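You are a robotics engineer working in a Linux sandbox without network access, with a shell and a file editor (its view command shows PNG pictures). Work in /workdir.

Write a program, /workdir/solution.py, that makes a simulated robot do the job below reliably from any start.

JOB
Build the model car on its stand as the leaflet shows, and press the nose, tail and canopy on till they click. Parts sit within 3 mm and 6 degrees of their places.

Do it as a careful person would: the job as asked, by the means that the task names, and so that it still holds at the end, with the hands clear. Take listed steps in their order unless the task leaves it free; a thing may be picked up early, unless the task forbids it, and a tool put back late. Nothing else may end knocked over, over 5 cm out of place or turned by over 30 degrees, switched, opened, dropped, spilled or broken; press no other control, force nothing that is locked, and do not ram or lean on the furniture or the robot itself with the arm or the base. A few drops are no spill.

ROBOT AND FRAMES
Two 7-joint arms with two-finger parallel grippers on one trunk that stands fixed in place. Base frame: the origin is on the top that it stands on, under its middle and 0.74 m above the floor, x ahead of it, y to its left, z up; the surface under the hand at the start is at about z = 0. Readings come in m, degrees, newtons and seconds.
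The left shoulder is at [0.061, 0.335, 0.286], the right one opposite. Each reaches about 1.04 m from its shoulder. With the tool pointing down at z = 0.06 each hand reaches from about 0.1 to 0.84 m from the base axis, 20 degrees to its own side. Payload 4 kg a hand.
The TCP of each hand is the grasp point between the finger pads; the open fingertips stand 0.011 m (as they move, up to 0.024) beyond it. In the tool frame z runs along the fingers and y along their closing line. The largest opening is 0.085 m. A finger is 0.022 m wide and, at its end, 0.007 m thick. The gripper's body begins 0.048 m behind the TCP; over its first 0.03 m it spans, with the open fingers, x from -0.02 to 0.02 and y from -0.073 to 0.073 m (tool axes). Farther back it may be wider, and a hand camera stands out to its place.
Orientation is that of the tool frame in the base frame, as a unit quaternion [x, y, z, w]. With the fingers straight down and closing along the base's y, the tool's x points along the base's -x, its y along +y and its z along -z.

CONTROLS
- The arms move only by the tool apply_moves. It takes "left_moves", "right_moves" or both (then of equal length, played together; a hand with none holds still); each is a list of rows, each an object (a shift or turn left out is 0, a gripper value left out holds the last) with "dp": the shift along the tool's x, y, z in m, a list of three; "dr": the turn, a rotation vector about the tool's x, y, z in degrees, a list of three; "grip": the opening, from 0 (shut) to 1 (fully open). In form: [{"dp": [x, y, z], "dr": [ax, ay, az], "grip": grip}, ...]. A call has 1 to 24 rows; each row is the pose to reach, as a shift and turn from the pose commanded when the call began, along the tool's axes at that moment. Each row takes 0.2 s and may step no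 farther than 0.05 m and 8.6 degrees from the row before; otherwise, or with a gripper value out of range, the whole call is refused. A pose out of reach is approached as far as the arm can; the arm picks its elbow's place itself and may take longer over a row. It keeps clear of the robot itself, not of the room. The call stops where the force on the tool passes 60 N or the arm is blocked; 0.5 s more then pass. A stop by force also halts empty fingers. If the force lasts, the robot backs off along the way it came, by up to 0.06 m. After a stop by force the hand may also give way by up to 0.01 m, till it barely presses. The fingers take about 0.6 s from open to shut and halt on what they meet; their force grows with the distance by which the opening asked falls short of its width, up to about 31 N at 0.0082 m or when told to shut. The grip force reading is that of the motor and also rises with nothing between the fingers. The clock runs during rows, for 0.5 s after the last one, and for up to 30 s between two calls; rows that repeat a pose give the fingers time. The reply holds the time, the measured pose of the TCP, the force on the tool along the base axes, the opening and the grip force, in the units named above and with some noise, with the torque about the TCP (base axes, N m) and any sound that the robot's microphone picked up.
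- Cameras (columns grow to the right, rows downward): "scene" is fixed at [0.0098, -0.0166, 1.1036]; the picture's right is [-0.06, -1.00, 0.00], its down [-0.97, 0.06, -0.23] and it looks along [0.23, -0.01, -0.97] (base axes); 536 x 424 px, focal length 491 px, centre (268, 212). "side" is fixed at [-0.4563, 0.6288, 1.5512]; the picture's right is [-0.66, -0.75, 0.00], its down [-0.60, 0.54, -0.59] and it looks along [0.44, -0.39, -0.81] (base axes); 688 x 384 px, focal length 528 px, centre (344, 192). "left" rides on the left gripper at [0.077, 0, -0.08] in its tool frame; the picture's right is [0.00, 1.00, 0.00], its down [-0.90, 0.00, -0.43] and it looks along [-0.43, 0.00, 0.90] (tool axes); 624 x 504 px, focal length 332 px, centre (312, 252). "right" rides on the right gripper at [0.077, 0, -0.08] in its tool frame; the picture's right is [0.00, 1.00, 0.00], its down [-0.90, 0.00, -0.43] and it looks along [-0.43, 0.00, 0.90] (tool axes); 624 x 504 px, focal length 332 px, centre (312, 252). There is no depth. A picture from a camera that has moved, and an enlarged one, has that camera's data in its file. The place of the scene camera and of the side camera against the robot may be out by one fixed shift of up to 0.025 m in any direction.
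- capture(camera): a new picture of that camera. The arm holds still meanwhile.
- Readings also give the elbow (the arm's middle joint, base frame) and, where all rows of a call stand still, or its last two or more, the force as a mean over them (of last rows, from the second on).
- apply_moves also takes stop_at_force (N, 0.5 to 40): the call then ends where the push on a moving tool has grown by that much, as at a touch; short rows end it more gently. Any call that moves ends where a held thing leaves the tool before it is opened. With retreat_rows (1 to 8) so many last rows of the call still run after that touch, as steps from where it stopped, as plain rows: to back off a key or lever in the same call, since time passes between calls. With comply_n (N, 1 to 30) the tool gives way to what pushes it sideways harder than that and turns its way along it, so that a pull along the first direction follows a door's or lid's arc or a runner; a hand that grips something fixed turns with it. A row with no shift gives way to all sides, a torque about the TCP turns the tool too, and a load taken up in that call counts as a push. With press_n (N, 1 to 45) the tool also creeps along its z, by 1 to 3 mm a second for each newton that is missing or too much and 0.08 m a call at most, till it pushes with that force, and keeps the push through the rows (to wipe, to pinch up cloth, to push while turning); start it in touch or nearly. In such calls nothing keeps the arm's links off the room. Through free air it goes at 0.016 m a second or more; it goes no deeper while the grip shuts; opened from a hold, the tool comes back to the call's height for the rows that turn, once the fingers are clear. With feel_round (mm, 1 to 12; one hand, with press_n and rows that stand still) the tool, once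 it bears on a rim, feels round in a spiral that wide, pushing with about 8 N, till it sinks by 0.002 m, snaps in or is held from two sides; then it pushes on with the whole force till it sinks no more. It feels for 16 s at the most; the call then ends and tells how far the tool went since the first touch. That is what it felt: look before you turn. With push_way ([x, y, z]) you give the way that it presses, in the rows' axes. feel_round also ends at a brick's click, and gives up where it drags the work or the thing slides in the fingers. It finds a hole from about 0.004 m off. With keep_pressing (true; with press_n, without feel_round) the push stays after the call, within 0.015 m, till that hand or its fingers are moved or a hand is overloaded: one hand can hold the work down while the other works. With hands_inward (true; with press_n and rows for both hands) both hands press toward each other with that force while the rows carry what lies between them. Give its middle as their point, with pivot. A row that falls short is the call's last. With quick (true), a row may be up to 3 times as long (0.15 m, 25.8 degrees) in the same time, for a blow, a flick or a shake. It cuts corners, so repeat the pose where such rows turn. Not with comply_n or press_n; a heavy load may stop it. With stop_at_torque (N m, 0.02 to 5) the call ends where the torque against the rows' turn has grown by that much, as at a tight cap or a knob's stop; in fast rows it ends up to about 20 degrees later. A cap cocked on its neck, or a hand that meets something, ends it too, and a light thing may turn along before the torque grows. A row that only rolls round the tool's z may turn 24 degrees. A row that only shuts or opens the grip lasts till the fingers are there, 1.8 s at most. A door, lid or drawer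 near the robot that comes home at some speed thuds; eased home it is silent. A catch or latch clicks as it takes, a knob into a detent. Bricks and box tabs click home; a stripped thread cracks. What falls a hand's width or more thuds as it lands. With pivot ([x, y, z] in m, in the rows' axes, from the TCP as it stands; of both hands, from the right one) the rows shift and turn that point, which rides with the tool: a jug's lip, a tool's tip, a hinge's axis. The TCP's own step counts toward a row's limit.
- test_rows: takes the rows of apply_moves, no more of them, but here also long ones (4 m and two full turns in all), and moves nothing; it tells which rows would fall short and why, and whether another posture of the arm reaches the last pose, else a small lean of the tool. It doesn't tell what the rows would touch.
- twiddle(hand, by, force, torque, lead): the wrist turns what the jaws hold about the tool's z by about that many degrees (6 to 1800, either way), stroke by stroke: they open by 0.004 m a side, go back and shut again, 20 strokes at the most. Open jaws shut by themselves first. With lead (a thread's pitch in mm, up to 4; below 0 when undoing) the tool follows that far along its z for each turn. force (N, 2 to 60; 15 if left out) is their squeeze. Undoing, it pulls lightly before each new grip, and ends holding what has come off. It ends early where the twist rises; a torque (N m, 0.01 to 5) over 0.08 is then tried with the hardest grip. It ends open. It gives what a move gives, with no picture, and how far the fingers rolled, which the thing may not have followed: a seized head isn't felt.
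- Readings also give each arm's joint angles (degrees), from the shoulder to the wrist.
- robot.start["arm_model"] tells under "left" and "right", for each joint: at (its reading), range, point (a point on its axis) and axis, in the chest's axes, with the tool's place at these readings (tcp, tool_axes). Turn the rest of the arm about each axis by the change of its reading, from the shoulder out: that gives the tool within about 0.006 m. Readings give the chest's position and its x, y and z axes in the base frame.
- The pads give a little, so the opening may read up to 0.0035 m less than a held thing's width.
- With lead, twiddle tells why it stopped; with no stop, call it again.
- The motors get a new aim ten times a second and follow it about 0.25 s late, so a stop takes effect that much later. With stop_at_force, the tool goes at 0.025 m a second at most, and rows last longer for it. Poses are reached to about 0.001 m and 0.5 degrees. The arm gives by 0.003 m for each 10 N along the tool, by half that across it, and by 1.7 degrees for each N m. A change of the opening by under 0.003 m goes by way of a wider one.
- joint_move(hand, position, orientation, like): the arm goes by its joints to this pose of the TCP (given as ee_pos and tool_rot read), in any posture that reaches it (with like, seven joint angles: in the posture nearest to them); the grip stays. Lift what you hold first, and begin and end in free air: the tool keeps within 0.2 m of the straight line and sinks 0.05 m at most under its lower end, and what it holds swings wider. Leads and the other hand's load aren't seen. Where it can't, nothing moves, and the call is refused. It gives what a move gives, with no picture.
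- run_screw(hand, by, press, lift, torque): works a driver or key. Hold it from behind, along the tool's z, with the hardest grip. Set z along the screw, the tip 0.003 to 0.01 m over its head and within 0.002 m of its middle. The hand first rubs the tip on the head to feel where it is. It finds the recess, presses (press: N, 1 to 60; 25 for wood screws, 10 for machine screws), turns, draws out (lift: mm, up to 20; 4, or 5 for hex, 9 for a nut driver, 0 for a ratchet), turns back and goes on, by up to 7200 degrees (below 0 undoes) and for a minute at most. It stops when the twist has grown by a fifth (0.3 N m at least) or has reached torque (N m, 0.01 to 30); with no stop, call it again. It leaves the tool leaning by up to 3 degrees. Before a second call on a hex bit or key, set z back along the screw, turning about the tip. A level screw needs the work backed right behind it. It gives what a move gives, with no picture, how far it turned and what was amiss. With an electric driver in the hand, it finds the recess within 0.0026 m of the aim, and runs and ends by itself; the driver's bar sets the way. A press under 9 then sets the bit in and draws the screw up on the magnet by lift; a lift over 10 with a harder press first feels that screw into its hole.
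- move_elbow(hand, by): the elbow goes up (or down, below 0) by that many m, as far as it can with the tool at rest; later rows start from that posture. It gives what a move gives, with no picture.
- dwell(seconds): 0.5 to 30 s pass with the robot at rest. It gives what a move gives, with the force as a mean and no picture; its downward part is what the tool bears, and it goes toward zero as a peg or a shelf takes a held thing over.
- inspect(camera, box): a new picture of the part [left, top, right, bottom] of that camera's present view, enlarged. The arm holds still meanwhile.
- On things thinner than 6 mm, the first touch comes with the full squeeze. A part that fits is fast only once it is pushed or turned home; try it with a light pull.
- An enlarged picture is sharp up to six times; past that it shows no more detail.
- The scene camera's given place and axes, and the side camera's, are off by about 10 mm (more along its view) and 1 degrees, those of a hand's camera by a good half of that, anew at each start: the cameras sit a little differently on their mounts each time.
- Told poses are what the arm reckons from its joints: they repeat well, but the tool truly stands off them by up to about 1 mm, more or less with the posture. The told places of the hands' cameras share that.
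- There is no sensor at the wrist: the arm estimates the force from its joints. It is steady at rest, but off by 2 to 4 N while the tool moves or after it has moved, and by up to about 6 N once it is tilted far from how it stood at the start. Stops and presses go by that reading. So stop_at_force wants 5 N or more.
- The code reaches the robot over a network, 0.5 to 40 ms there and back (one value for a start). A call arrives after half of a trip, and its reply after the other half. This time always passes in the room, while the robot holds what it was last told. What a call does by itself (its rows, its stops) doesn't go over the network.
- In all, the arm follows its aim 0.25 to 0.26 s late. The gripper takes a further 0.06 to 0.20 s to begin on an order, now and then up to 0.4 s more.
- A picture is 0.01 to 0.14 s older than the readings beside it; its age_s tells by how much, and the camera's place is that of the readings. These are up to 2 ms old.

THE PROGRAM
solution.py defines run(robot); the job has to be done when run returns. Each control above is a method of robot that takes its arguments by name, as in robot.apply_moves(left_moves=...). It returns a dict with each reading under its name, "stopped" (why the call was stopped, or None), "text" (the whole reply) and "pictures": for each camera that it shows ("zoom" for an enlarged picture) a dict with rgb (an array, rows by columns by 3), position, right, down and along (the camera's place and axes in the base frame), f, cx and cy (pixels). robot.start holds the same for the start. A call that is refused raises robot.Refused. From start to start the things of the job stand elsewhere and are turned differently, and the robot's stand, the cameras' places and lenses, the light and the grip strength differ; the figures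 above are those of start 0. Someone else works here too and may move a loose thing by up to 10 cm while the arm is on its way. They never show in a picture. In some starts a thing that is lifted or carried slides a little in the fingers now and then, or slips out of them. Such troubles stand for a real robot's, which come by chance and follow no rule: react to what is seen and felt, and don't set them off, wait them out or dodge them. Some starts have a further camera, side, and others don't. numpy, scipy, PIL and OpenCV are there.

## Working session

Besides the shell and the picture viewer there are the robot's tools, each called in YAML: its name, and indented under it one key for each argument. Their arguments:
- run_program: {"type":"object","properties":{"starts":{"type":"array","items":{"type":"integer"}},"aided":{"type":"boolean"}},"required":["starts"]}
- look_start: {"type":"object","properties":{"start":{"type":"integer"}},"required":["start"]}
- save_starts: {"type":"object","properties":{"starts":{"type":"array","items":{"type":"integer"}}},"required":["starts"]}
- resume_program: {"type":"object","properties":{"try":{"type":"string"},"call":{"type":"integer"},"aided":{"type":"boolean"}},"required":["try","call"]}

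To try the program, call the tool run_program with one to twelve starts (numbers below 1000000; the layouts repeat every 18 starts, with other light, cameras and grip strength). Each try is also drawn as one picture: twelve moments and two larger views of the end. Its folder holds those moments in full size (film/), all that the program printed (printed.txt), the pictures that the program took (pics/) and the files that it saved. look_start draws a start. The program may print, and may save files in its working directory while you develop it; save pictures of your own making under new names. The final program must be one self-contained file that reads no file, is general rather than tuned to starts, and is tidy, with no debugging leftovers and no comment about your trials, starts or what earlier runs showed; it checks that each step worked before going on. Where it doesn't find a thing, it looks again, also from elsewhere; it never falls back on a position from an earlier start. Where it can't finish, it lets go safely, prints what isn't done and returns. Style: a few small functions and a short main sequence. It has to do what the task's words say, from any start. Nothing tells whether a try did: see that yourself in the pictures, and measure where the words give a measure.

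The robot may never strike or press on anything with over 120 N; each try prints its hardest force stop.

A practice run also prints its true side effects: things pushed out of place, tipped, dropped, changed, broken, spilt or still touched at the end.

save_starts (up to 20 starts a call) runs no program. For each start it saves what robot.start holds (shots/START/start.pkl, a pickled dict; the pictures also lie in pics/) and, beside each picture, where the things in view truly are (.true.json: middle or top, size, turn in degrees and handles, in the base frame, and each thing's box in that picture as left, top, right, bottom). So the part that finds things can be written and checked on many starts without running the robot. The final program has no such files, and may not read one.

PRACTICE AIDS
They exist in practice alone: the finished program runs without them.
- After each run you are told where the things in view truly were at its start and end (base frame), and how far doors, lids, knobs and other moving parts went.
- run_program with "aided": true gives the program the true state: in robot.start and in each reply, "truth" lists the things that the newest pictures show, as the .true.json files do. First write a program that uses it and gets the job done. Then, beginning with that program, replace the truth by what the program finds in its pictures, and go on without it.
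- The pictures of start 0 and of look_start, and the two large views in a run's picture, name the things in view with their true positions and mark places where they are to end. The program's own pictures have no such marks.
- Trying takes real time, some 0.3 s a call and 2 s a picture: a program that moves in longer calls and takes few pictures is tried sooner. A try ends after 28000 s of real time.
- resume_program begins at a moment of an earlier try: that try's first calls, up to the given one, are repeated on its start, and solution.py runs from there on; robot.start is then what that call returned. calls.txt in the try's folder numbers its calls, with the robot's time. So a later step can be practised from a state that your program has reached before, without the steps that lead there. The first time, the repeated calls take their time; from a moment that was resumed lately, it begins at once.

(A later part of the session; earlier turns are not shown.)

```bash
cd /workdir; ls; ls src dev runs | head -100; wc -l src/*; cat build.sh
```

```text
__pycache__
build.sh
dev
pics
runs
shots
solution.py
src
src_013
src_014
src_015
src_016
src_018
src_019
src_021
src_027
src_028
src_old
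start0
v
dev:
base.py
brief.sh
close.pkl
col.pkl
data.py
e1.py
e2.py
e3.py
ed.py
edge.py
ev.sh
events.sh
fake.py
fit_ch.py
fit_p.py
g.sh
h_drag.py
h_drop.py
h_empty.py
h_exp.py
h_log.py
h_slip.py
h_survey.py
h_try.py
he.pkl
kin.py
meas.py
mont.py
parts.py
plans.sh
s_close.py
s_lab.py
show.py
sol.py
sol_old.py
t_72.py
t_car.py
t_carfit.py
t_carfit2.py
t_carre.py
t_carstat.py
t_chock.py
t_close.py
t_col.py
t_find.py
t_grid.py
t_held2.py
t_held3.py
t_heldre.py
t_heldstat.py
t_mc.py
t_mstat.py
t_over.py
t_pal.py
t_partoff.py
t_plan.py
t_stand.py
t_twins.py
tune.py

runs:
002_start0
003_start1
004_start1
004_start2
005_start0
005_start8
006_start0
006_start8
007_start0
007_start1
007_start10
007_start11
007_start12
007_start13
007_start17
007_start2
007_start3
007_start4
007_start5
007_start8
008_start1
008_start4
009_start1
010_start0
010_start4
011_start0
012_start13
012_start3
013_start0
013_start10
013_start12
013_start17
014_start14
014_start15
014_start16
014_start6
014_start7
014_start9
  195 src/1_geometry.py
  224 src/2_models.py
  194 src/3_vision.py
  159 src/4_search.py
  245 src/5_arm.py
  188 src/6_look.py
  199 src/7_plan.py
  264 src/8_job.py
 1668 total
#!/bin/bash
cd /workdir
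python3 - "$@" <<'PY'
import sys,glob
parts=[open(f).read().strip('\n') for f in sorted(glob.glob('src/*.py'))+sys.argv[1:]]
open('solution.py','w').write('\n\n\n'.join(parts)+'\n')
open('dev/sol.py','w').write('\n\n\n'.join(parts[:len(parts)-len(sys.argv[1:])])+'\n')
PY
python3 -m py_compile solution.py
```

```bash
cd /workdir; cat src/8_job.py
```

```text
# ---------------------------------------------------------------- the job

ATTEMPTS = 20
NUDGES = MM * np.array([0 * X, 0 * X, X, -X, 0 * X, 0.7 * Y, -0.7 * Y])


class Job:
    """The two arms at the bench."""

    def __init__(self, robot):
        self.bench, self.sounds = Bench(np.eye(4)), []
        self.arms = [Arm(robot, name, self.sounds) for name in ('left', 'right')]
        self.working, self.lost_at, self.checks_due, self.nudges = self.arms[0], None, 0, cycle(NUDGES)

    def park(self, arm):
        place = downward((0.35, self.bench.board[1, 3] + 0.53 * arm.side, 0.25), 0)
        if not np.allclose(arm.aim, place, atol=0.03):
            arm.travel(place)

    def use(self, arm):
        """Gets the other arm out of this one's way."""
        self.park(self.arms[arm.side > 0])
        self.working = arm
        return arm

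    def persist(self, action, *arguments):
        """Tries an action till it reports success, getting the hands free after each setback."""
        reason = 'no grasp led to its place'
        for _ in range(ATTEMPTS):
            try:
                if action(*arguments):
                    return
            except Setback as setback:
                log('SETBACK', setback)
                reason, self.lost_at = setback, self.working.tool[:3, 3]
                self.working.troubles += [self.working.goal] * setback.weight
                self.get_clear()
        raise Setback(reason)

    def get_clear(self):
        """Draws each hand back from whatever it is near."""
        for arm in self.arms:
            if arm.tool[2, 3] < 0.22:
                with suppress(Setback):
                    arm.glide([pose(0.05 * Z) @ arm.tool if arm.held else arm.tool @ BACK_OFF], pace=0.3)

    def get_ready(self, arm):
        """Calibrates an arm's camera, brings the second arm into line with the first, and looks over the arm's side."""
        arm.camera_offset = np.zeros(3)
        car = calibrate(self.use(arm))
        if self.arms[arm.side > 0].board_colour is None:
            self.bench, arm.wall = Bench(car), car[1, 3] - TO_WALL
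        elif norm(offset := (self.bench.car - car)[:3, 3]) < 5 * MM:
            arm.camera_offset = offset
            arm.shift_readings(offset)
        else:
            self.bench.car = car
        for aside in (0.13, 0.4):
            survey(arm, self.bench, self.bench.board[:3, 3] + (0.02, aside * arm.side, 0), 0.19)
        return True

    def find(self, part):
        """The loose parts of this kind. If one is missing, looks for it where it was lost, and then all round."""
        bench, middle = self.bench, self.bench.board[:3, 3]
        stretches = [middle + (ahead, aside * side, 0) for ahead, aside, side in product((0.06, -0.02), (0.25, 0.05, 0.45), SIDES)]
        looks = [(point, 0.3, None) for point in stretches] + [(point, 0.15, part) for point in stretches[:6]]
        if self.lost_at is not None:
            near = np.clip(self.lost_at, middle - (0, 0.45, 0), middle + (0.06, 0.45, 0))
            looks = [(near, 0.25, None), (near, 0.15, part)] + looks
        for point, width, lost in looks:
            if not bench.missing(part, LIKELY if lost or self.lost_at is None else SURE):
                break
            survey(self.use(self.arms[int(point[1] < middle[1])]), bench, point, width, lost)
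        found = [body for body in bench.loose if body.shape is part]
        if not found:
            bench.loose, self.checks_due = [], 1
            raise Setback(f'no {part.name} is to be seen')
        in_the_way = [body for body in found if bench.ground(body.corners).max() > 0.02
                      and not any(bench.in_place(body, later) for later in LEAFLET[bench.done + 1:])]
        return in_the_way or found

    def fetch(self, step):
        """Picks the step's part up, turning it over from hand to hand if need be; gives the arm that holds it."""
        bodies = self.find(step.part)
        picks = Picks(self.bench, self.arms, bodies)
        plan = (picks.to_mount(step) or picks.to_stand_up() or picks.to_hand_over() or picks.to_shift()
                or Picks(self.bench, self.arms, bodies, askew=True).to_shift())
        if not plan:
            self.bench.loose = [body for body in self.bench.loose if body.shape is not step.part and body.score > SURE]
            if any(self.bench.in_place(body, step) for body in bodies):
                self.checks_due = 1
            else:
                self.drag(bodies[0])
            for arm in self.arms:
                arm.troubles.clear()
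            raise Setback(f'the {step.part.name} cannot be gripped where it lies')
        arm, body, grasp, *second = plan
        log('PLAN', step.part.name, arm.name, grasp.cost, grasp.width, grasp.tool[:3, 2], len(second), arm.reply['time_s'])
        self.use(arm).travel(body.pose @ grasp.tool @ BACK_OFF, FULLY_OPEN)
        body = see_loose(arm, self.bench, body)
        self.bench.loose.remove(body)
        arm.take(body, grasp)
        arm.glide([pose(0.05 * Z) @ arm.aim], pace=0.4)
        see_held(arm)
        return self.hand_over(arm, *second) if second else arm

    def drag(self, body):
        """Draws a part to where there is more room, under the shut fingertips."""
        if plan := plan_drag(self.bench, self.arms, body):
            arm, touch, shift = plan
            log('DRAG', arm.name, body.shape.name, body.centre, shift, touch[:3, 2])
            self.use(arm).touch(touch)
            arm.follow([pose(share * shift) @ arm.aim for share in np.linspace(0, 1, 16)], press_n=7)
            log('  dragged', (arm.tool - touch)[:3, 3] / MM, arm.reading('force'))
            arm.lift_off()

    def hand_over(self, giver, grasp):
        """Passes the held part to the other arm, and gives that arm."""
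        taker = self.arms[giver.side > 0]
        giver.travel(plan_meeting(self.bench, giver, taker, giver.grasp, grasp)[1])
        taker.travel(giver.tool @ giver.held.pose @ grasp.tool @ pose(-0.1 * Z), grasp.width + SPREAD)
        see_held(giver)
        body, gap = giver.held.moved(giver.tool), gap_between_hands(giver.grasp, grasp)
        if gap < 0.5 * MM or angle_between(taker.aim, body.pose @ grasp.tool) > 30:
            raise Setback('the hands would meet')
        taker.take(body, grasp)
        self.working = taker
        giver.let_go(giver.held_width + SPREAD)
        giver.glide([giver.aim @ pose(-0.03 * Z)])
        see_held(self.use(taker))
        return taker

    def set_down(self, arm):
        """Puts the held part on a free spot."""
        with suppress(Setback):
            see_held(arm)
        body = plan_set_down(self.bench, self.arms, self.use(arm))
        log('SET DOWN', body.centre, body.pose[2, :3])
        arm.travel(pose(0.045 * Z) @ body.pose @ arm.grasp.tool)
        with suppress(Setback):
            see_held(arm)
        goal = body.pose @ arm.grasp.tool
        if arm.creep(pose(0.008 * Z) @ goal, 7, speed=0.025) < 3 * MM:
            arm.creep(pose(-0.5 * MM * Z) @ goal, 7)
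        self.bench.loose.append(arm.held.moved(arm.tool))
        arm.let_go(arm.held_width + SPREAD)

    def line_up(self, arm, place, trust):
        """Looks at the held part and at the car; gives the tool's pose that seats the part, if that is right below."""
        see_held(arm, trust)
        goal = see_car(arm, self.bench, arm.held.moved(arm.tool)) @ place @ arm.grasp.tool
        return goal if norm((goal - arm.tool)[:2, 3]) < 5 * MM and angle_between(goal, arm.tool) < 6 else None

    def insert(self, arm, step, place, height):
        """Lowers the held part from over its place, the last bit by feel; tells whether it went in."""
        entry, outward = (step.guided + 7) * MM * Z, 1.5 * MM * unit(self.bench.car[:3, :2] @ step.position[:2])
        if (goal := self.line_up(arm, place, 0.02)) is None:
            return False
        arm.glide([raised(pose(outward) @ goal, arm.aim[2, 3])])
        if arm.creep(pose(entry + outward) @ goal, 8, speed=0.025) > 2 * MM or (goal := self.line_up(arm, place, 0.15)) is None:
            return False
        goal = pose(goal[:3, :3] @ next(self.nudges) * (1, 1, 0)) @ goal
        arm.glide([pose(entry) @ goal])
        self.sounds.clear()
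        arm.creep(pose(height * Z) @ goal, 8)
        log('  lowered', height / MM, (arm.tool - goal)[:3, 3] / MM, arm.reading('force'))
        return (arm.tool - goal)[2, 3] < max(height + MM, step.guided * MM)

    def mount(self, arm, step):
        """Carries the held part to its place, puts it in and lets go; tells whether this grasp allowed that."""
        for _ in range(4):
            if not (plan := plan_mount(self.bench, arm, step)):
                return False
            place, height = plan
            over = pose((arm.skyline - Body(step.part, place).corners[:, 2].min()) * Z)
            arm.travel(over @ self.bench.car @ place @ arm.grasp.tool)
            if self.insert(arm, step, place, height):
                self.checks_due = 2
                arm.let_go(arm.held_width + RELEASE)
                return True
            arm.glide([raised(arm.aim, arm.goal[2, 3])], pace=0.3)
        raise Setback(f'the {step.part.name} does not go into its place')

    def clicked(self):
        return any(word in sound for sound in self.sounds for word in ('snap', 'click'))

    def press(self, step):
        """Presses the part with the shut fingers, harder and harder if it is to click; gives how high it then stands."""
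        touch = downward(apply(self.bench.car @ step.place, np.multiply(step.top, MM)) + fingertip(0) * Z, 0)
        arm = self.use(min(self.arms, key=lambda arm: arm.strain(touch)[0] + 3 * (arm is not self.working)))
        arm.touch(touch)
        for force in (8, 12, 17, 24, 32) if step.clicks else (8,):
            if step.clicks and self.clicked():
                break
            arm.follow([arm.aim] * 6, press_n=force)
            arm.aim = arm.tool
            log('  press', force, (arm.tool - touch)[:3, 3] / MM, arm.reading('force'), self.sounds)
        proud = (arm.tool - touch)[2, 3]
        arm.lift_off()
        arm.glide([touch @ BACK_OFF], pace=0.3)
        return proud

    def attempt(self, step):
        """One try at a step of the leaflet; tells whether its part now sits in its place."""
        for arm in self.arms:
            if arm.held:
                self.set_down(arm)
        if self.checks_due:
            self.working.travel(downward((self.bench.car @ step.place)[:3, 3] + 0.11 * Z, 0))
        return (self.checks_due or self.mount(self.fetch(step), step)) and self.make_sure(step)

    def make_sure(self, step):
        """Looks at the part that was put on, and presses it home if it is to click or may not be fully down."""
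        down, seen = see_mounted(self.working, self.bench, step)
        if down and self.bench.in_place(seen, step, 1.1 * MM, 3) and not step.clicks:
            return True
        if self.bench.in_place(seen, step):
            proud = self.press(step)
            _, seen = see_mounted(self.working, self.bench, step)
            log('  pressed', proud / MM, self.sounds)
            if -5 * MM < proud < 2 * MM and self.bench.in_place(seen, step, 2.6 * MM, 7) and (self.clicked() or not step.clicks):
                return True
        self.checks_due -= 1
        self.bench.loose += [seen] if seen and not self.checks_due else []
        raise Setback(f'the {step.part.name} does not sit in its place')

    def carry_out(self, step):
        for arm in self.arms:
            arm.skyline, arm.troubles = self.bench.built.corners[:, 2].max() + 0.015, []
        self.persist(self.attempt, step)
        self.bench.done += 1
        self.sounds.clear()
        self.lost_at, self.checks_due, self.nudges = None, 0, cycle(NUDGES)

    def leave(self):
        """Sets down what is still held and takes both hands away from the car."""
        for arm in sorted(self.arms, key=lambda arm: arm is not self.working):
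            if arm.held:
                self.set_down(arm)
            self.park(arm)
        return True

    def empty_hands(self):
        """Lowers what is still held onto whatever lies below it, and lets go."""
        for arm in self.arms:
            if arm.held:
                with suppress(Setback):
                    arm.creep(pose(-arm.held.moved(arm.tool).corners[:, 2].min() * Z) @ arm.aim, 7, speed=0.025)
                    arm.let_go(arm.held_width + SPREAD)


def run(robot):
    job = Job(robot)
    try:
        for arm in reversed(job.arms):
            job.persist(job.get_ready, arm)
        for step in LEAFLET:
            job.carry_out(step)
        print('The car is built.')
    except Setback as setback:
        print(f"Stopped: {setback}. Not mounted: {', '.join(step.part.name for step in LEAFLET[job.bench.done:])}.")
    with suppress(Setback):
        job.persist(job.leave)
    job.empty_hands()
```

```bash
cd /workdir; cat src/6_look.py
```

```text
# ---------------------------------------------------------------- looking

def levelled(car):
    return frame((*car[:2, 3], 0), Z, car[:3, 0])


def match_chassis(view, car):
    guesses = [pose(Z * z * MM) @ car @ turn(Z, yaw) for z in range(-28, 29, 4) for yaw in (-4, -2, 0, 2, 4)]
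    return match(view, [Body(CHASSIS, guess) for guess in guesses], 0.025, tries=5, count=1000)


def scattered(body, reach, yaws):
    """Guesses at a body that may stand that far off, and be turned."""
    shifts = np.arange(-reach, reach + MM, 0.03)
    return [body.moved(pose((x, y, 0)) @ turn(Z, yaw, body.centre)) for x, y, yaw in product(shifts, shifts, yaws)]


def overlook(arm, point):
    """A picture from high over a point of the table."""
    arm.travel(downward((*point[:2], 0.36), 0) @ turn(Y, 12), FULLY_OPEN)
    return arm.look()


def find_car(arm):
    """Looks for the chassis from high up and then closely, from one place after another; gives the car's pose."""
    for aside in (0, 0.25, -0.15):
        _, rough = find_stand(overlook(arm, (0.32, aside * arm.side)))
        above = downward((*rough.centre[:2], 0.25), 0)
        if arm.strain(above)[0] < np.inf:
            arm.travel(above)
            view = arm.look(rough.corners, 0.07)
            score, chassis = match_chassis(view, rough.pose)
            log('find car', _, score, view=view, bodies=[chassis])
            if score > LIKELY:
                return levelled(front_first(view, chassis.pose))
    raise Setback('the chassis is not to be seen')


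def common_shift(readings):
    """From pairs of the tool's and its camera's poses: the level shift of the tool that keeps the camera fixed on it."""
    effects = np.vstack([np.column_stack([X, Y, tool[:3, :3]]) for tool, _ in readings])
    gaps = np.hstack([(camera - tool)[:3, 3] for tool, camera in readings])
    return np.linalg.lstsq(effects, gaps, rcond=None)[0][:3] * (1, 1, 0)


def calibrate(arm):
    """Looks at the chassis from several sides to learn how the camera sits on the hand; gives the car's pose."""
    car, overview, sights = find_car(arm), arm.look(), []
    readings = [(arm.tool, overview.told)]
    for heading, aside in ((0, 0.07), (0, -0.07), (-45, 0), (70, 0.05), (130, 0)):
        arm.travel(downward((*car[:2, 3], 0.16), -heading * arm.side) @ pose(Y * aside))
        view = arm.look(Body(STAND, car).corners, 0.02)
        readings.append((arm.tool, view.told))
        score, chassis = match_chassis(view, car)
        log('chassis', score, view=view, bodies=[chassis])
        if score > 0.5:
            sights.append((view.told, inv(view.pose) @ chassis.pose))
    if len(sights) < 4:
        raise Setback('the chassis is not seen clearly')

    def unpack(values):
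        return twist(values[:6]), pose((*values[6:8], 0)) @ car @ turn(Z, values[8])

    def misses(values):
        mount, placed = unpack(values)
        return np.ravel([apply(told @ mount @ seen - placed, box(0.05, 0.03, (0.04, 0.06))) for told, seen in sights])

    solved = least_squares(misses, np.zeros(9), loss='soft_l1', f_scale=0.2 * MM)
    log('calibrated', arm.name, solved.x[:3] / MM, np.degrees(solved.x[3:6]), solved.x[6:], solved.fun.std() / MM)
    if solved.fun.std() > 0.4 * MM:
        raise Setback('the views of the chassis do not agree')
    arm.shift_readings(common_shift(readings))
    arm.board_colour, (arm.mount, car) = board_colour(overview, car), unpack(solved.x)
    return car


def survey(arm, bench, point, width, lost=None):
    """Looks down on the table round a point and notes the parts that lie there; a lost one may lie anyhow, even on the car."""
    def near(spot):
        return abs(spot[1] - point[1]) < width and -0.06 < spot[0] < bench.board[0, 3] + 0.22

    arm.travel(downward((*point[:2], 0.36), 0) @ turn(Y, 12), FULLY_OPEN)
    view = arm.look()
    bench.loose = [body for body in bench.loose if body.score > SURE or not near(body.centre)]
    log('survey', point, lost and lost.name, view=view)
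    for colour in [lost.colour] if lost else PALETTE:
        parts, tried = [lost] if lost else bench.wanted(colour), []
        alike = [Body(step.part.coloured, bench.car @ step.place) for step in LEAFLET[:bench.done] if step.part.colour == colour]
        while any(map(bench.missing, parts)):
            spots = [(spot, size) for spot, size in patches(view, colour, bench.loose + (alike if lost else [bench.built]))
                     if near(spot) and all(norm(spot - other) > 0.008 for other in tried)]
            if not spots:
                break
            spot, size = spots[0]
            tried.append(spot)
            reach = 0.008 + (0.3 if lost else 0.15) * size
            close = arm.look(spot[None], 0.06 + reach)
            score, body = identify(close, bench, parts, spot, reach, anyhow=bool(lost))
            log('found', body.shape.name, score, body.centre, body.pose[2, :3], view=close, bodies=[body])
            if score > LIKELY:
                bench.loose.append(body)


def see_loose(arm, bench, body):
    """Looks closely at a loose part and notes how it lies; gives it if that is much as was thought."""
    bench.loose.remove(body)
    view, part = arm.look(body.corners, 0.015), body.shape
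    score, seen = best(settle(view, bench, guess) for guess in (body, slide(view, body, 0.008)[1]))
    afresh = identify(view, bench, bench.wanted(part.colour), apply(body.pose, part.coloured.centre), 0.008)
    score, seen = likeliest(view, [(1.03 * score, seen), afresh])
    seen.pose = min(seen.pose @ seen.shape.twins, key=lambda twin: angle_between(twin, body.pose))
    log('before pick', score, (seen.centre - body.centre) / MM, rotation_vector(inv(body.pose) @ seen.pose), view=view, bodies=[seen])
    shift, angle = norm(seen.centre - body.centre), angle_between(seen.pose, body.pose)
    if score < (DOUBTFUL if shift < 3 * MM and angle < 5 else LIKELY):
        raise Setback(f'the {part.name} is no longer there')
    bench.loose.append(seen)
    if seen.shape is not part or shift > 8 * MM or angle > 25:
        raise Setback(f'the {part.name} lies otherwise')
    return seen


def see_held(arm, trust=0.02):
    """Finds how the part sits in the fingers, between which it may have slid and turned. Trust favours how it last sat."""
    body, tool = arm.held.moved(arm.tool), arm.tool
    view, pads = arm.look(body.corners, 0.012), apply(tool, 0.015 * Z)
    unmoved_score, unmoved = refine(view, body, reaches=FINE[2:], slack=UNMOVED)
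    shown = len(view.edges(body, (), 600)[0])
    for widest, enough in (((0, 6, 0), 0.62), ((24, 90, 18), 0.42)):
        turns = [turn(axis, angle, pads) for axis, most in zip(tool[:3, :3].T, widest) if most for angle in range(-most, most + 1, 6)]
        guesses = [body.moved(pose(depth * MM * tool[:3, 2]) @ turned) for turned in turns for depth in (-4, 0, 4, 8)]
        guesses = [guess for guess in guesses if len(view.edges(guess, (), 600)[0]) >= 0.6 * shown]
        slid_score, slid = match(view, guesses, 0.01, tries=3 + len(turns) // 4)
        score, seen = best([refine(view, body, reaches=FINE), (slid_score - 0.04, slid)])
        if score < unmoved_score + trust:
            seen = unmoved
        if body.shape is PANEL:
            score, seen = likeliest(view, [(1.03 * score, seen)] + [refine(view, seen.reversed(axis)) for axis in (X, Y, Z)])
        log('held', score, (seen.centre - body.centre) @ tool[:3, :3] / MM, rotation_vector(seen.pose @ inv(body.pose)) @ tool[:3, :3], view=view, bodies=[seen])
        if score > enough:
            arm.held = seen.moved(inv(tool))
            return
    raise Setback(f'the {body.shape.name} is not to be seen in the fingers')


def confirm_car(arm, bench, seen):
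    """Looks from higher up whether the car really stands where it was seen, and notes its place if it has been moved."""
    here = arm.aim
    arm.travel(downward((*bench.car[:2, 3], 0.25), 0))
    view, held = arm.look(), [arm.held.moved(arm.tool)] if arm.held else []
    fits = [match(view, guesses, reach, held, 8, slack=UPRIGHT, count=3000)[1]
            for guesses, reach in (([seen], 0.003), (scattered(seen, 0.09, range(-30, 31, 3)), 0.018))]
    score, found = best((support(view, body, held, 4500, 0.8 * MM), body) for body in fits)
    log('car far', score, (found.centre - seen.centre) / MM, rotation_vector(found.pose @ inv(seen.pose)), view=view, bodies=[found, *held])
    if score < 0.5:
        raise Setback('the car is not to be seen')
    if norm(found.centre - seen.centre) > 3 * MM:
        bench.car = levelled(found.pose)
        raise Setback('the stand has been moved')
    arm.travel(here)


def see_car(arm, bench, part):
    """The car's pose as the arm sees it from where it is, past that part."""
    built, options = bench.built, {'slack': UPRIGHT, 'count': 3000}
    view = arm.look(built.corners)
    moved_score, moved = match(view, [built], 0.006, [part], **options)
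    _, seen = best([refine(view, built, [part], FINE, **options), (moved_score - 0.08, moved)])
    log('car', _, support(view, seen, [part], 4500, 0.8 * MM), (seen.centre - built.centre) / MM, rotation_vector(seen.pose @ inv(built.pose)), view=view, bodies=[seen, part])
    if support(view, seen, [part], 4500, 0.8 * MM) < 0.65:
        confirm_car(arm, bench, seen)
    bench.car = levelled(seen.pose)
    return seen.pose


def see_mounted(arm, bench, step):
    """Whether the part looks fully down in its place, and the part as seen near there (None if it is not)."""
    arm.follow([arm.aim] * 2, FULLY_OPEN)
    car = see_car(arm, bench, Body(step.part, bench.car @ step.place))
    body, built = Body(step.part, car @ step.place), [Body(bench.built.shape, car)]
    view = arm.look(body.corners, 0.015)
    down_score, down = best([refine(view, body, built, FINE, slack=SEATED), match(view, [body], 0.004, built, slack=SEATED)])
    guesses = [body.moved(pose(height * MM * Z) @ turn(axis, 12, body.centre))
               for height in np.arange(3, step.guided + 10, 4) for axis in (0 * X, X, -X, Y, -Y)]
    free_score, free = match(view, guesses, 0.006, built)
    score, seen = best([(down_score, down), (free_score - 0.1, free)])
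    log('mounted', step.part.name, down_score, (down.centre - body.centre) / MM, rotation_vector(inv(body.pose) @ down.pose), free_score, (free.centre - body.centre) / MM, view=view, bodies=[seen] + built)
    coloured = view.colours[step.part.colour][view.mask([Body(step.part.coloured, seen.pose)])]
    return seen is down, seen if score > 0.42 and coloured.sum() > 0.3 * len(coloured) else None
```

```bash
cd /workdir; cat src/5_arm.py
```

```text
# ---------------------------------------------------------------- the arms

WRIST = 0.31
FULLY_OPEN = 0.085
BACK_OFF = pose(-0.07 * Z)


def downward(position, heading):
    """The tool pointing straight down, with its camera on the side given in degrees about z."""
    return pose(position) @ turn(Z, heading) @ turn(X, 180)


def raised(tools, height):
    tools = np.array(tools)
    tools[..., 2, 3] = np.maximum(tools[..., 2, 3], height)
    return tools


class Linkage:
    """An arm's joints, to tell which poses it can take."""

    def __init__(self, model, chest):
        self.zero, self.limits = np.radians(model['at']), np.add(model['range'], np.outer((0, 0, 0, 0, 5, 5, 10), SIDES))
        self.pivots, self.axes = np.add(model['point'], chest), unit(np.array(model['axis']))
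        self.zero_tool = frame(np.add(model['tcp'], chest), np.array(model['tool_axes'][2]), model['tool_axes'][0])

    def forward(self, angles):
        """For rows of joint angles (rad): the tool's poses, and the joints' places and axes."""
        chain, places, axes = np.tile(np.eye(4), (len(angles), 1, 1)), [], []
        for pivot, axis, change in zip(self.pivots, self.axes, (angles - self.zero).T):
            places.append(chain[:, :3, :3] @ pivot + chain[:, :3, 3])
            axes.append(chain[:, :3, :3] @ axis)
            link = np.tile(np.eye(4), (len(angles), 1, 1))
            link[:, :3, :3] = Rotation.from_rotvec(np.outer(change, axis)).as_matrix()
            link[:, :3, 3] = pivot - link[:, :3, :3] @ pivot
            chain = chain @ link
        return chain @ self.zero_tool, np.stack(places, 1), np.stack(axes, 1)

    def postures(self, tools):
        """Elbow-up joint angles for tool poses, and the degrees left till a limit or the robot itself is met."""
        tools = np.reshape(tools, (-1, 4, 4))
        wrists = tools[:, :3, 3] - WRIST * tools[:, :3, 2]
        angles = np.tile(np.radians([0, 25, 0, 90, 0, 60, 0]), (len(tools), 1))
        angles[:, 0] = np.arctan2(*(wrists - self.pivots[0]).T[1::-1]) * self.axes[0, 2]
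        for round_ in range(16):
            reached, places, axes = self.forward(angles)
            wrist = reached[:, :3, 3] - WRIST * reached[:, :3, 2]
            turns = np.radians(rotation_vector(tools @ inv(reached)))
            if round_ == 0:
                angles[:, 6] = (turns * axes[:, 6]).sum(1)
                continue
            error = np.hstack([wrists - wrist, 0.3 * turns])
            effect = np.concatenate([np.cross(axes, wrist[:, None] - places), 0.3 * axes], 2)
            effect[:, 2] = 0
            step = (effect @ np.linalg.solve(effect.swapaxes(1, 2) @ effect + 1e-4 * np.eye(6), error[..., None]))[..., 0]
            angles += step / np.maximum(1, 2 * np.abs(step).max(1, keepdims=True))
        angles = (np.degrees(angles) + 180) % 360 - 180
        spare = np.minimum(angles - self.limits[:, 0], self.limits[:, 1] - angles).min(1)
        spans = np.linspace(wrists, (wrists + self.pivots[0]) / 2, 8)[..., :2]
        from_trunk, from_other_arm = np.maximum(spans, (0, -np.inf)), spans - self.pivots[0, :2] * (1, -1)
        room = 300 * np.minimum(norm(from_trunk, axis=-1) - 0.08, norm(from_other_arm, axis=-1) - 0.13)
        spare = np.min([spare, angles[:, 3] - 20, room[0], np.maximum(room.min(0), 3)], axis=0)
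        return angles, np.where(norm(error, axis=1) < 0.002, spare, -90)


class Arm:
    """One arm with its gripper and camera.

    Its offsets bring the told places of its tool and camera into line with each other and with the other arm's,
    and its mount corrects how the camera sits. What it holds is a body in the tool's frame. It travels above
    the skyline and left of the wall. Its troubles are the goals at which something went wrong.
    """

    def __init__(self, robot, name, sounds):
        self.robot, self.name, self.reply, self.sounds = robot, name, robot.start, sounds
        self.side = 1 if name == 'left' else -1
        self.linkage = Linkage(robot.start['arm_model'][name], robot.start['chest position'])
        self.tool_offset, self.camera_offset, self.mount, self.board_colour = np.zeros(3), np.zeros(3), np.eye(4), None
        self.held, self.held_width, self.skyline, self.wall, self.troubles = None, 0, 0.1, -np.inf, []
        self.aim = self.goal = self.start_tool = self.tool

    def reading(self, what):
        return np.array(self.reply[f'{self.name}_{what}'])

    @property
    def tool(self):
        return pose(self.reading('ee_pos') + self.tool_offset, Rotation.from_quat(self.reading('tool_rot')).as_matrix())

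    @property
    def opening(self):
        return float(self.reading('width'))

    @property
    def grasp(self):
        return Grasp(inv(self.held.pose), self.held_width)

    def shift_readings(self, shift):
        self.tool_offset, self.aim = self.tool_offset + shift, pose(shift) @ self.aim

    def strain(self, tools):
        """How awkward it is to take each pose, and to back off and rise from it; endless where that can't be done."""
        tools = np.reshape(tools, (-1, 4, 4))
        costs, fair = np.full(len(tools), np.inf), tools[:, 2, 2] < -0.3
        if fair.any():
            low = np.array([tools[fair], tools[fair] @ BACK_OFF])
            spare = self.linkage.postures([low, raised(low, 0.17)])[1].reshape(4, -1).min(0)
            costs[fair] = np.where(spare > 2, 30 / spare, np.inf)
        for trouble in self.troubles:
            costs += (norm((tools - trouble)[:, :2, 3], axis=1) < 0.08) * (1 + 5 * (angle_between(trouble, tools) < 20))
        costs += 6 * (1 + tools[:, 2, 2]) + 40 * np.maximum(-self.side * tools[:, 1, 3] - 0.1, 0)
        return np.where(costs < 32, costs, np.inf)

    def call(self, control, **arguments):
        """Runs one of the robot's controls and notes what was heard; gives the reply."""
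        try:
            reply = control(**arguments)
        except self.robot.Refused as refusal:
            log('  refused', refusal)
            raise OutOfReach(f'the {self.name} arm refused: {refusal}') from refusal
        self.sounds += [line for line in reply['text'].splitlines() if line.startswith('heard')]
        return reply

    def follow(self, path, opening=None, **options):
        """Moves through the poses, a row each; gives why it stopped early, if it did."""
        grip = {} if opening is None else {'grip': float(np.clip(opening / FULLY_OPEN, 0, 1))}
        for first in range(0, len(path), 24):
            steps = inv(self.aim) @ np.array(path[first:first + 24])
            rows = [{'dp': step[:3, 3].tolist(), 'dr': rotation_vector(step).tolist(), **grip} for step in steps]
            self.reply = self.call(self.robot.apply_moves, **{f'{self.name}_moves': rows}, **options)
            if stopped := self.arrive(self.aim @ steps[-1]):
                return stopped
        return None

    def arrive(self, aim):
        """Takes note of where a move ended and whether the part is still held; gives why it fell short, if it did."""
        stopped = self.reply['stopped'] or ('out of reach' if 'out of reach' in self.reply['text'] else None)
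        self.aim = self.tool if stopped else aim
        if self.name == 'right' and self.reading('elbow')[1] < -0.5: log('  wide', self.reading('elbow'), self.tool[:3, 3], self.tool[:3, 2], self.reading('joint angles'))
        if stopped: log('  stopped', self.name, stopped[:150], self.reading('force'), self.tool[:3, 3])
        if self.held and ('left the tool' in (stopped or '') or self.opening < min(self.held_width - 4 * MM, 4 * MM)):
            name, self.held = self.held.shape.name, None
            raise Setback(f'the {name} slipped out of the fingers')
        return stopped

    def glide(self, waypoints, opening=None, pace=1.0):
        """Moves through free air along the waypoints, easing in and out, and comes to rest."""
        poses = np.array([self.aim, *waypoints])
        steps = inv(poses[:-1]) @ poses[1:]
        rows = np.maximum(norm(steps[:, :3, 3], axis=1) / 0.045, norm(rotation_vector(steps), axis=1) / 8) / pace
        marks = np.concatenate([[0], np.cumsum(rows + 1e-6)])
        speeds = np.array([0.4] + [1] * int(marks[-1] + 0.95) + [0.5, 0.15, 0])
        places = np.interp(np.cumsum(speeds) / speeds.sum() * marks[-1], marks, np.arange(len(marks)))
        legs = np.minimum(places.astype(int), len(steps) - 1)
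        stopped = self.follow([between(poses[k], poses[k + 1], at - k) for k, at in zip(legs, places)], opening)
        if stopped or norm((self.tool - self.aim)[:3, 3]) > 5 * MM or angle_between(self.tool, self.aim) > 3:
            log('  short', self.name, (self.tool - self.aim)[:3, 3] / MM, self.reading('joint angles'), self.reading('force'))
            self.aim = self.tool
            raise Setback(stopped) if self.reply['stopped'] else OutOfReach(f'the {self.name} arm fell short')
        self.aim = between(self.aim, self.tool, 0.4)

    def creep(self, goal, force, speed=0.01):
        """Moves slowly to the goal, or till it meets that force; gives how far from the goal it ended."""
        rows = max(norm((goal - self.aim)[:3, 3]) / (0.2 * speed), angle_between(goal, self.aim) / 3)
        self.follow([between(self.aim, goal, share) for share in np.linspace(0, 1, int(rows) + 2)[1:]], stop_at_force=force)
        return norm((goal - self.tool)[:3, 3])

    def aloft(self, tools, spare=0.0):
        """The poses, raised till the hand and what it holds are that far above the skyline."""
        lowest = (np.array(tools)[..., 2, :3] @ self.held.corners.T).min(-1) if self.held else -0.05
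        return raised(tools, self.skyline + spare - np.minimum(lowest, -0.03))

    def travel(self, goal, opening=None):
        """Goes up, across and down to the goal: by rows, or by the joints to untangle the arm or keep its elbow off the wall."""
        self.goal, (start, end) = goal, self.aloft([self.aim, goal])
        first, last = self.linkage.postures([start, end])[0]
        across, joints, _ = self.linkage.forward(np.radians(np.linspace(first, last, 12)))
        log('  elbow', self.name, self.reading('elbow'), joints[0, 3])
        across[:, 2, 3] = np.linspace(start[2, 3], end[2, 3], 12)
        across[:, 0, 3] = np.minimum(across[:, 0, 3], max(start[0, 3], end[0, 3], 0.35))
        ways = [lambda: self.glide([start, *self.aloft(across[1:-1]), end, goal], opening), lambda: self.swing(goal, last, opening)]
        tangled, elbows = np.abs(first - self.reading('joint angles')).max() > 100, joints[:, 3, 1]
        if tangled or elbows[-1] < min(self.wall + 0.25, elbows[0] - 0.02):
            ways.reverse()
        try:
            ways[0]()
        except OutOfReach:
            ways[1]()

    def swing(self, goal, angles, opening):
        """Goes to the goal from above, taking on the posture nearest to these joint angles."""
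        log('  swing', angles, self.reading('joint angles'))
        start, end = self.aloft([self.aim, goal], 0.05)
        with suppress(OutOfReach):
            self.glide([start])
        self.reply = self.call(self.robot.joint_move, hand=self.name, position=(end[:3, 3] - self.tool_offset).tolist(),
                               orientation=Rotation.from_matrix(end[:3, :3]).as_quat().tolist(), like=angles.tolist())
        if stopped := self.arrive(end):
            raise Setback(stopped)
        self.glide([goal], opening)

    def take(self, body, grasp):
        """Moves the open fingers round the body and shuts them on it."""
        tool = body.pose @ grasp.tool
        self.glide([tool @ pose(-0.055 * Z)], grasp.width + SPREAD, pace=0.4)
        if self.creep(tool, 10, speed=0.025) > 3 * MM:
            log('  short', (inv(tool) @ self.tool)[:3, 3] / MM, self.reading('joint angles'), self.reading('force'))
            raise Setback(f'something is in the way of the {body.shape.name}')
        self.follow([self.aim] * 2, 0)
        log('  gripped', self.opening, grasp.width, self.reading('finger_force'), self.reading('force'), (inv(self.tool) @ tool)[:3, 3] / MM)
        if abs(self.opening - grasp.width) > 4 * MM:
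            self.let_go(max(self.opening, grasp.width) + SPREAD)
            raise Setback(f'the {body.shape.name} was not caught')
        self.held, self.held_width = body.moved(inv(self.tool)), max(self.opening, grasp.width)

    def let_go(self, opening):
        """Opens the fingers that far and backs off."""
        self.held = None
        self.follow([self.aim] * 2, opening)
        self.glide([self.aim @ BACK_OFF], pace=0.3)

    def touch(self, tool):
        """Comes down with shut fingers till they touch something, which they should at this pose."""
        self.travel(pose(0.05 * Z) @ tool, 0)
        self.creep(pose(0.02 * Z) @ tool, 7, speed=0.025)
        self.creep(pose(-MM * Z) @ tool, 7)

    def lift_off(self):
        """Rises from what the fingers have been pressing."""
        self.aim = self.tool
        self.follow([pose(rise * Z) @ self.aim for rise in (0.005, 0.015, 0.025, 0.025, 0.025)])
        self.aim = self.tool

    def look(self, points=None, border=0.0):
        """A picture from the hand, enlarged to these points and a border (m) round them."""
        setting = self.camera_offset, self.mount, [hand_at(self.tool, self.opening)], self.board_colour
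        if points is None:
            return View(self.call(self.robot.capture, camera=self.name)['pictures'][self.name], *setting)
        whole = View(self.robot.start['pictures'][self.name])
        whole.pose = self.tool @ inv(self.start_tool) @ whole.told @ self.mount
        pixels = np.clip(whole.project(points), 0, whole.size)
        needed = np.ptp(pixels, axis=0) + 2 * border * whole.scale(points.mean(0))
        size = whole.size * np.clip((needed / whole.size).max(), 1 / 6, 0.98)
        corner = np.clip((pixels.min(0) + pixels.max(0) - size) / 2, 0, whole.size - size)
        reply = self.call(self.robot.inspect, camera=self.name, box=[round(value) for value in (*corner, *(corner + size))])
        return View(reply['pictures']['zoom'], *setting)
```

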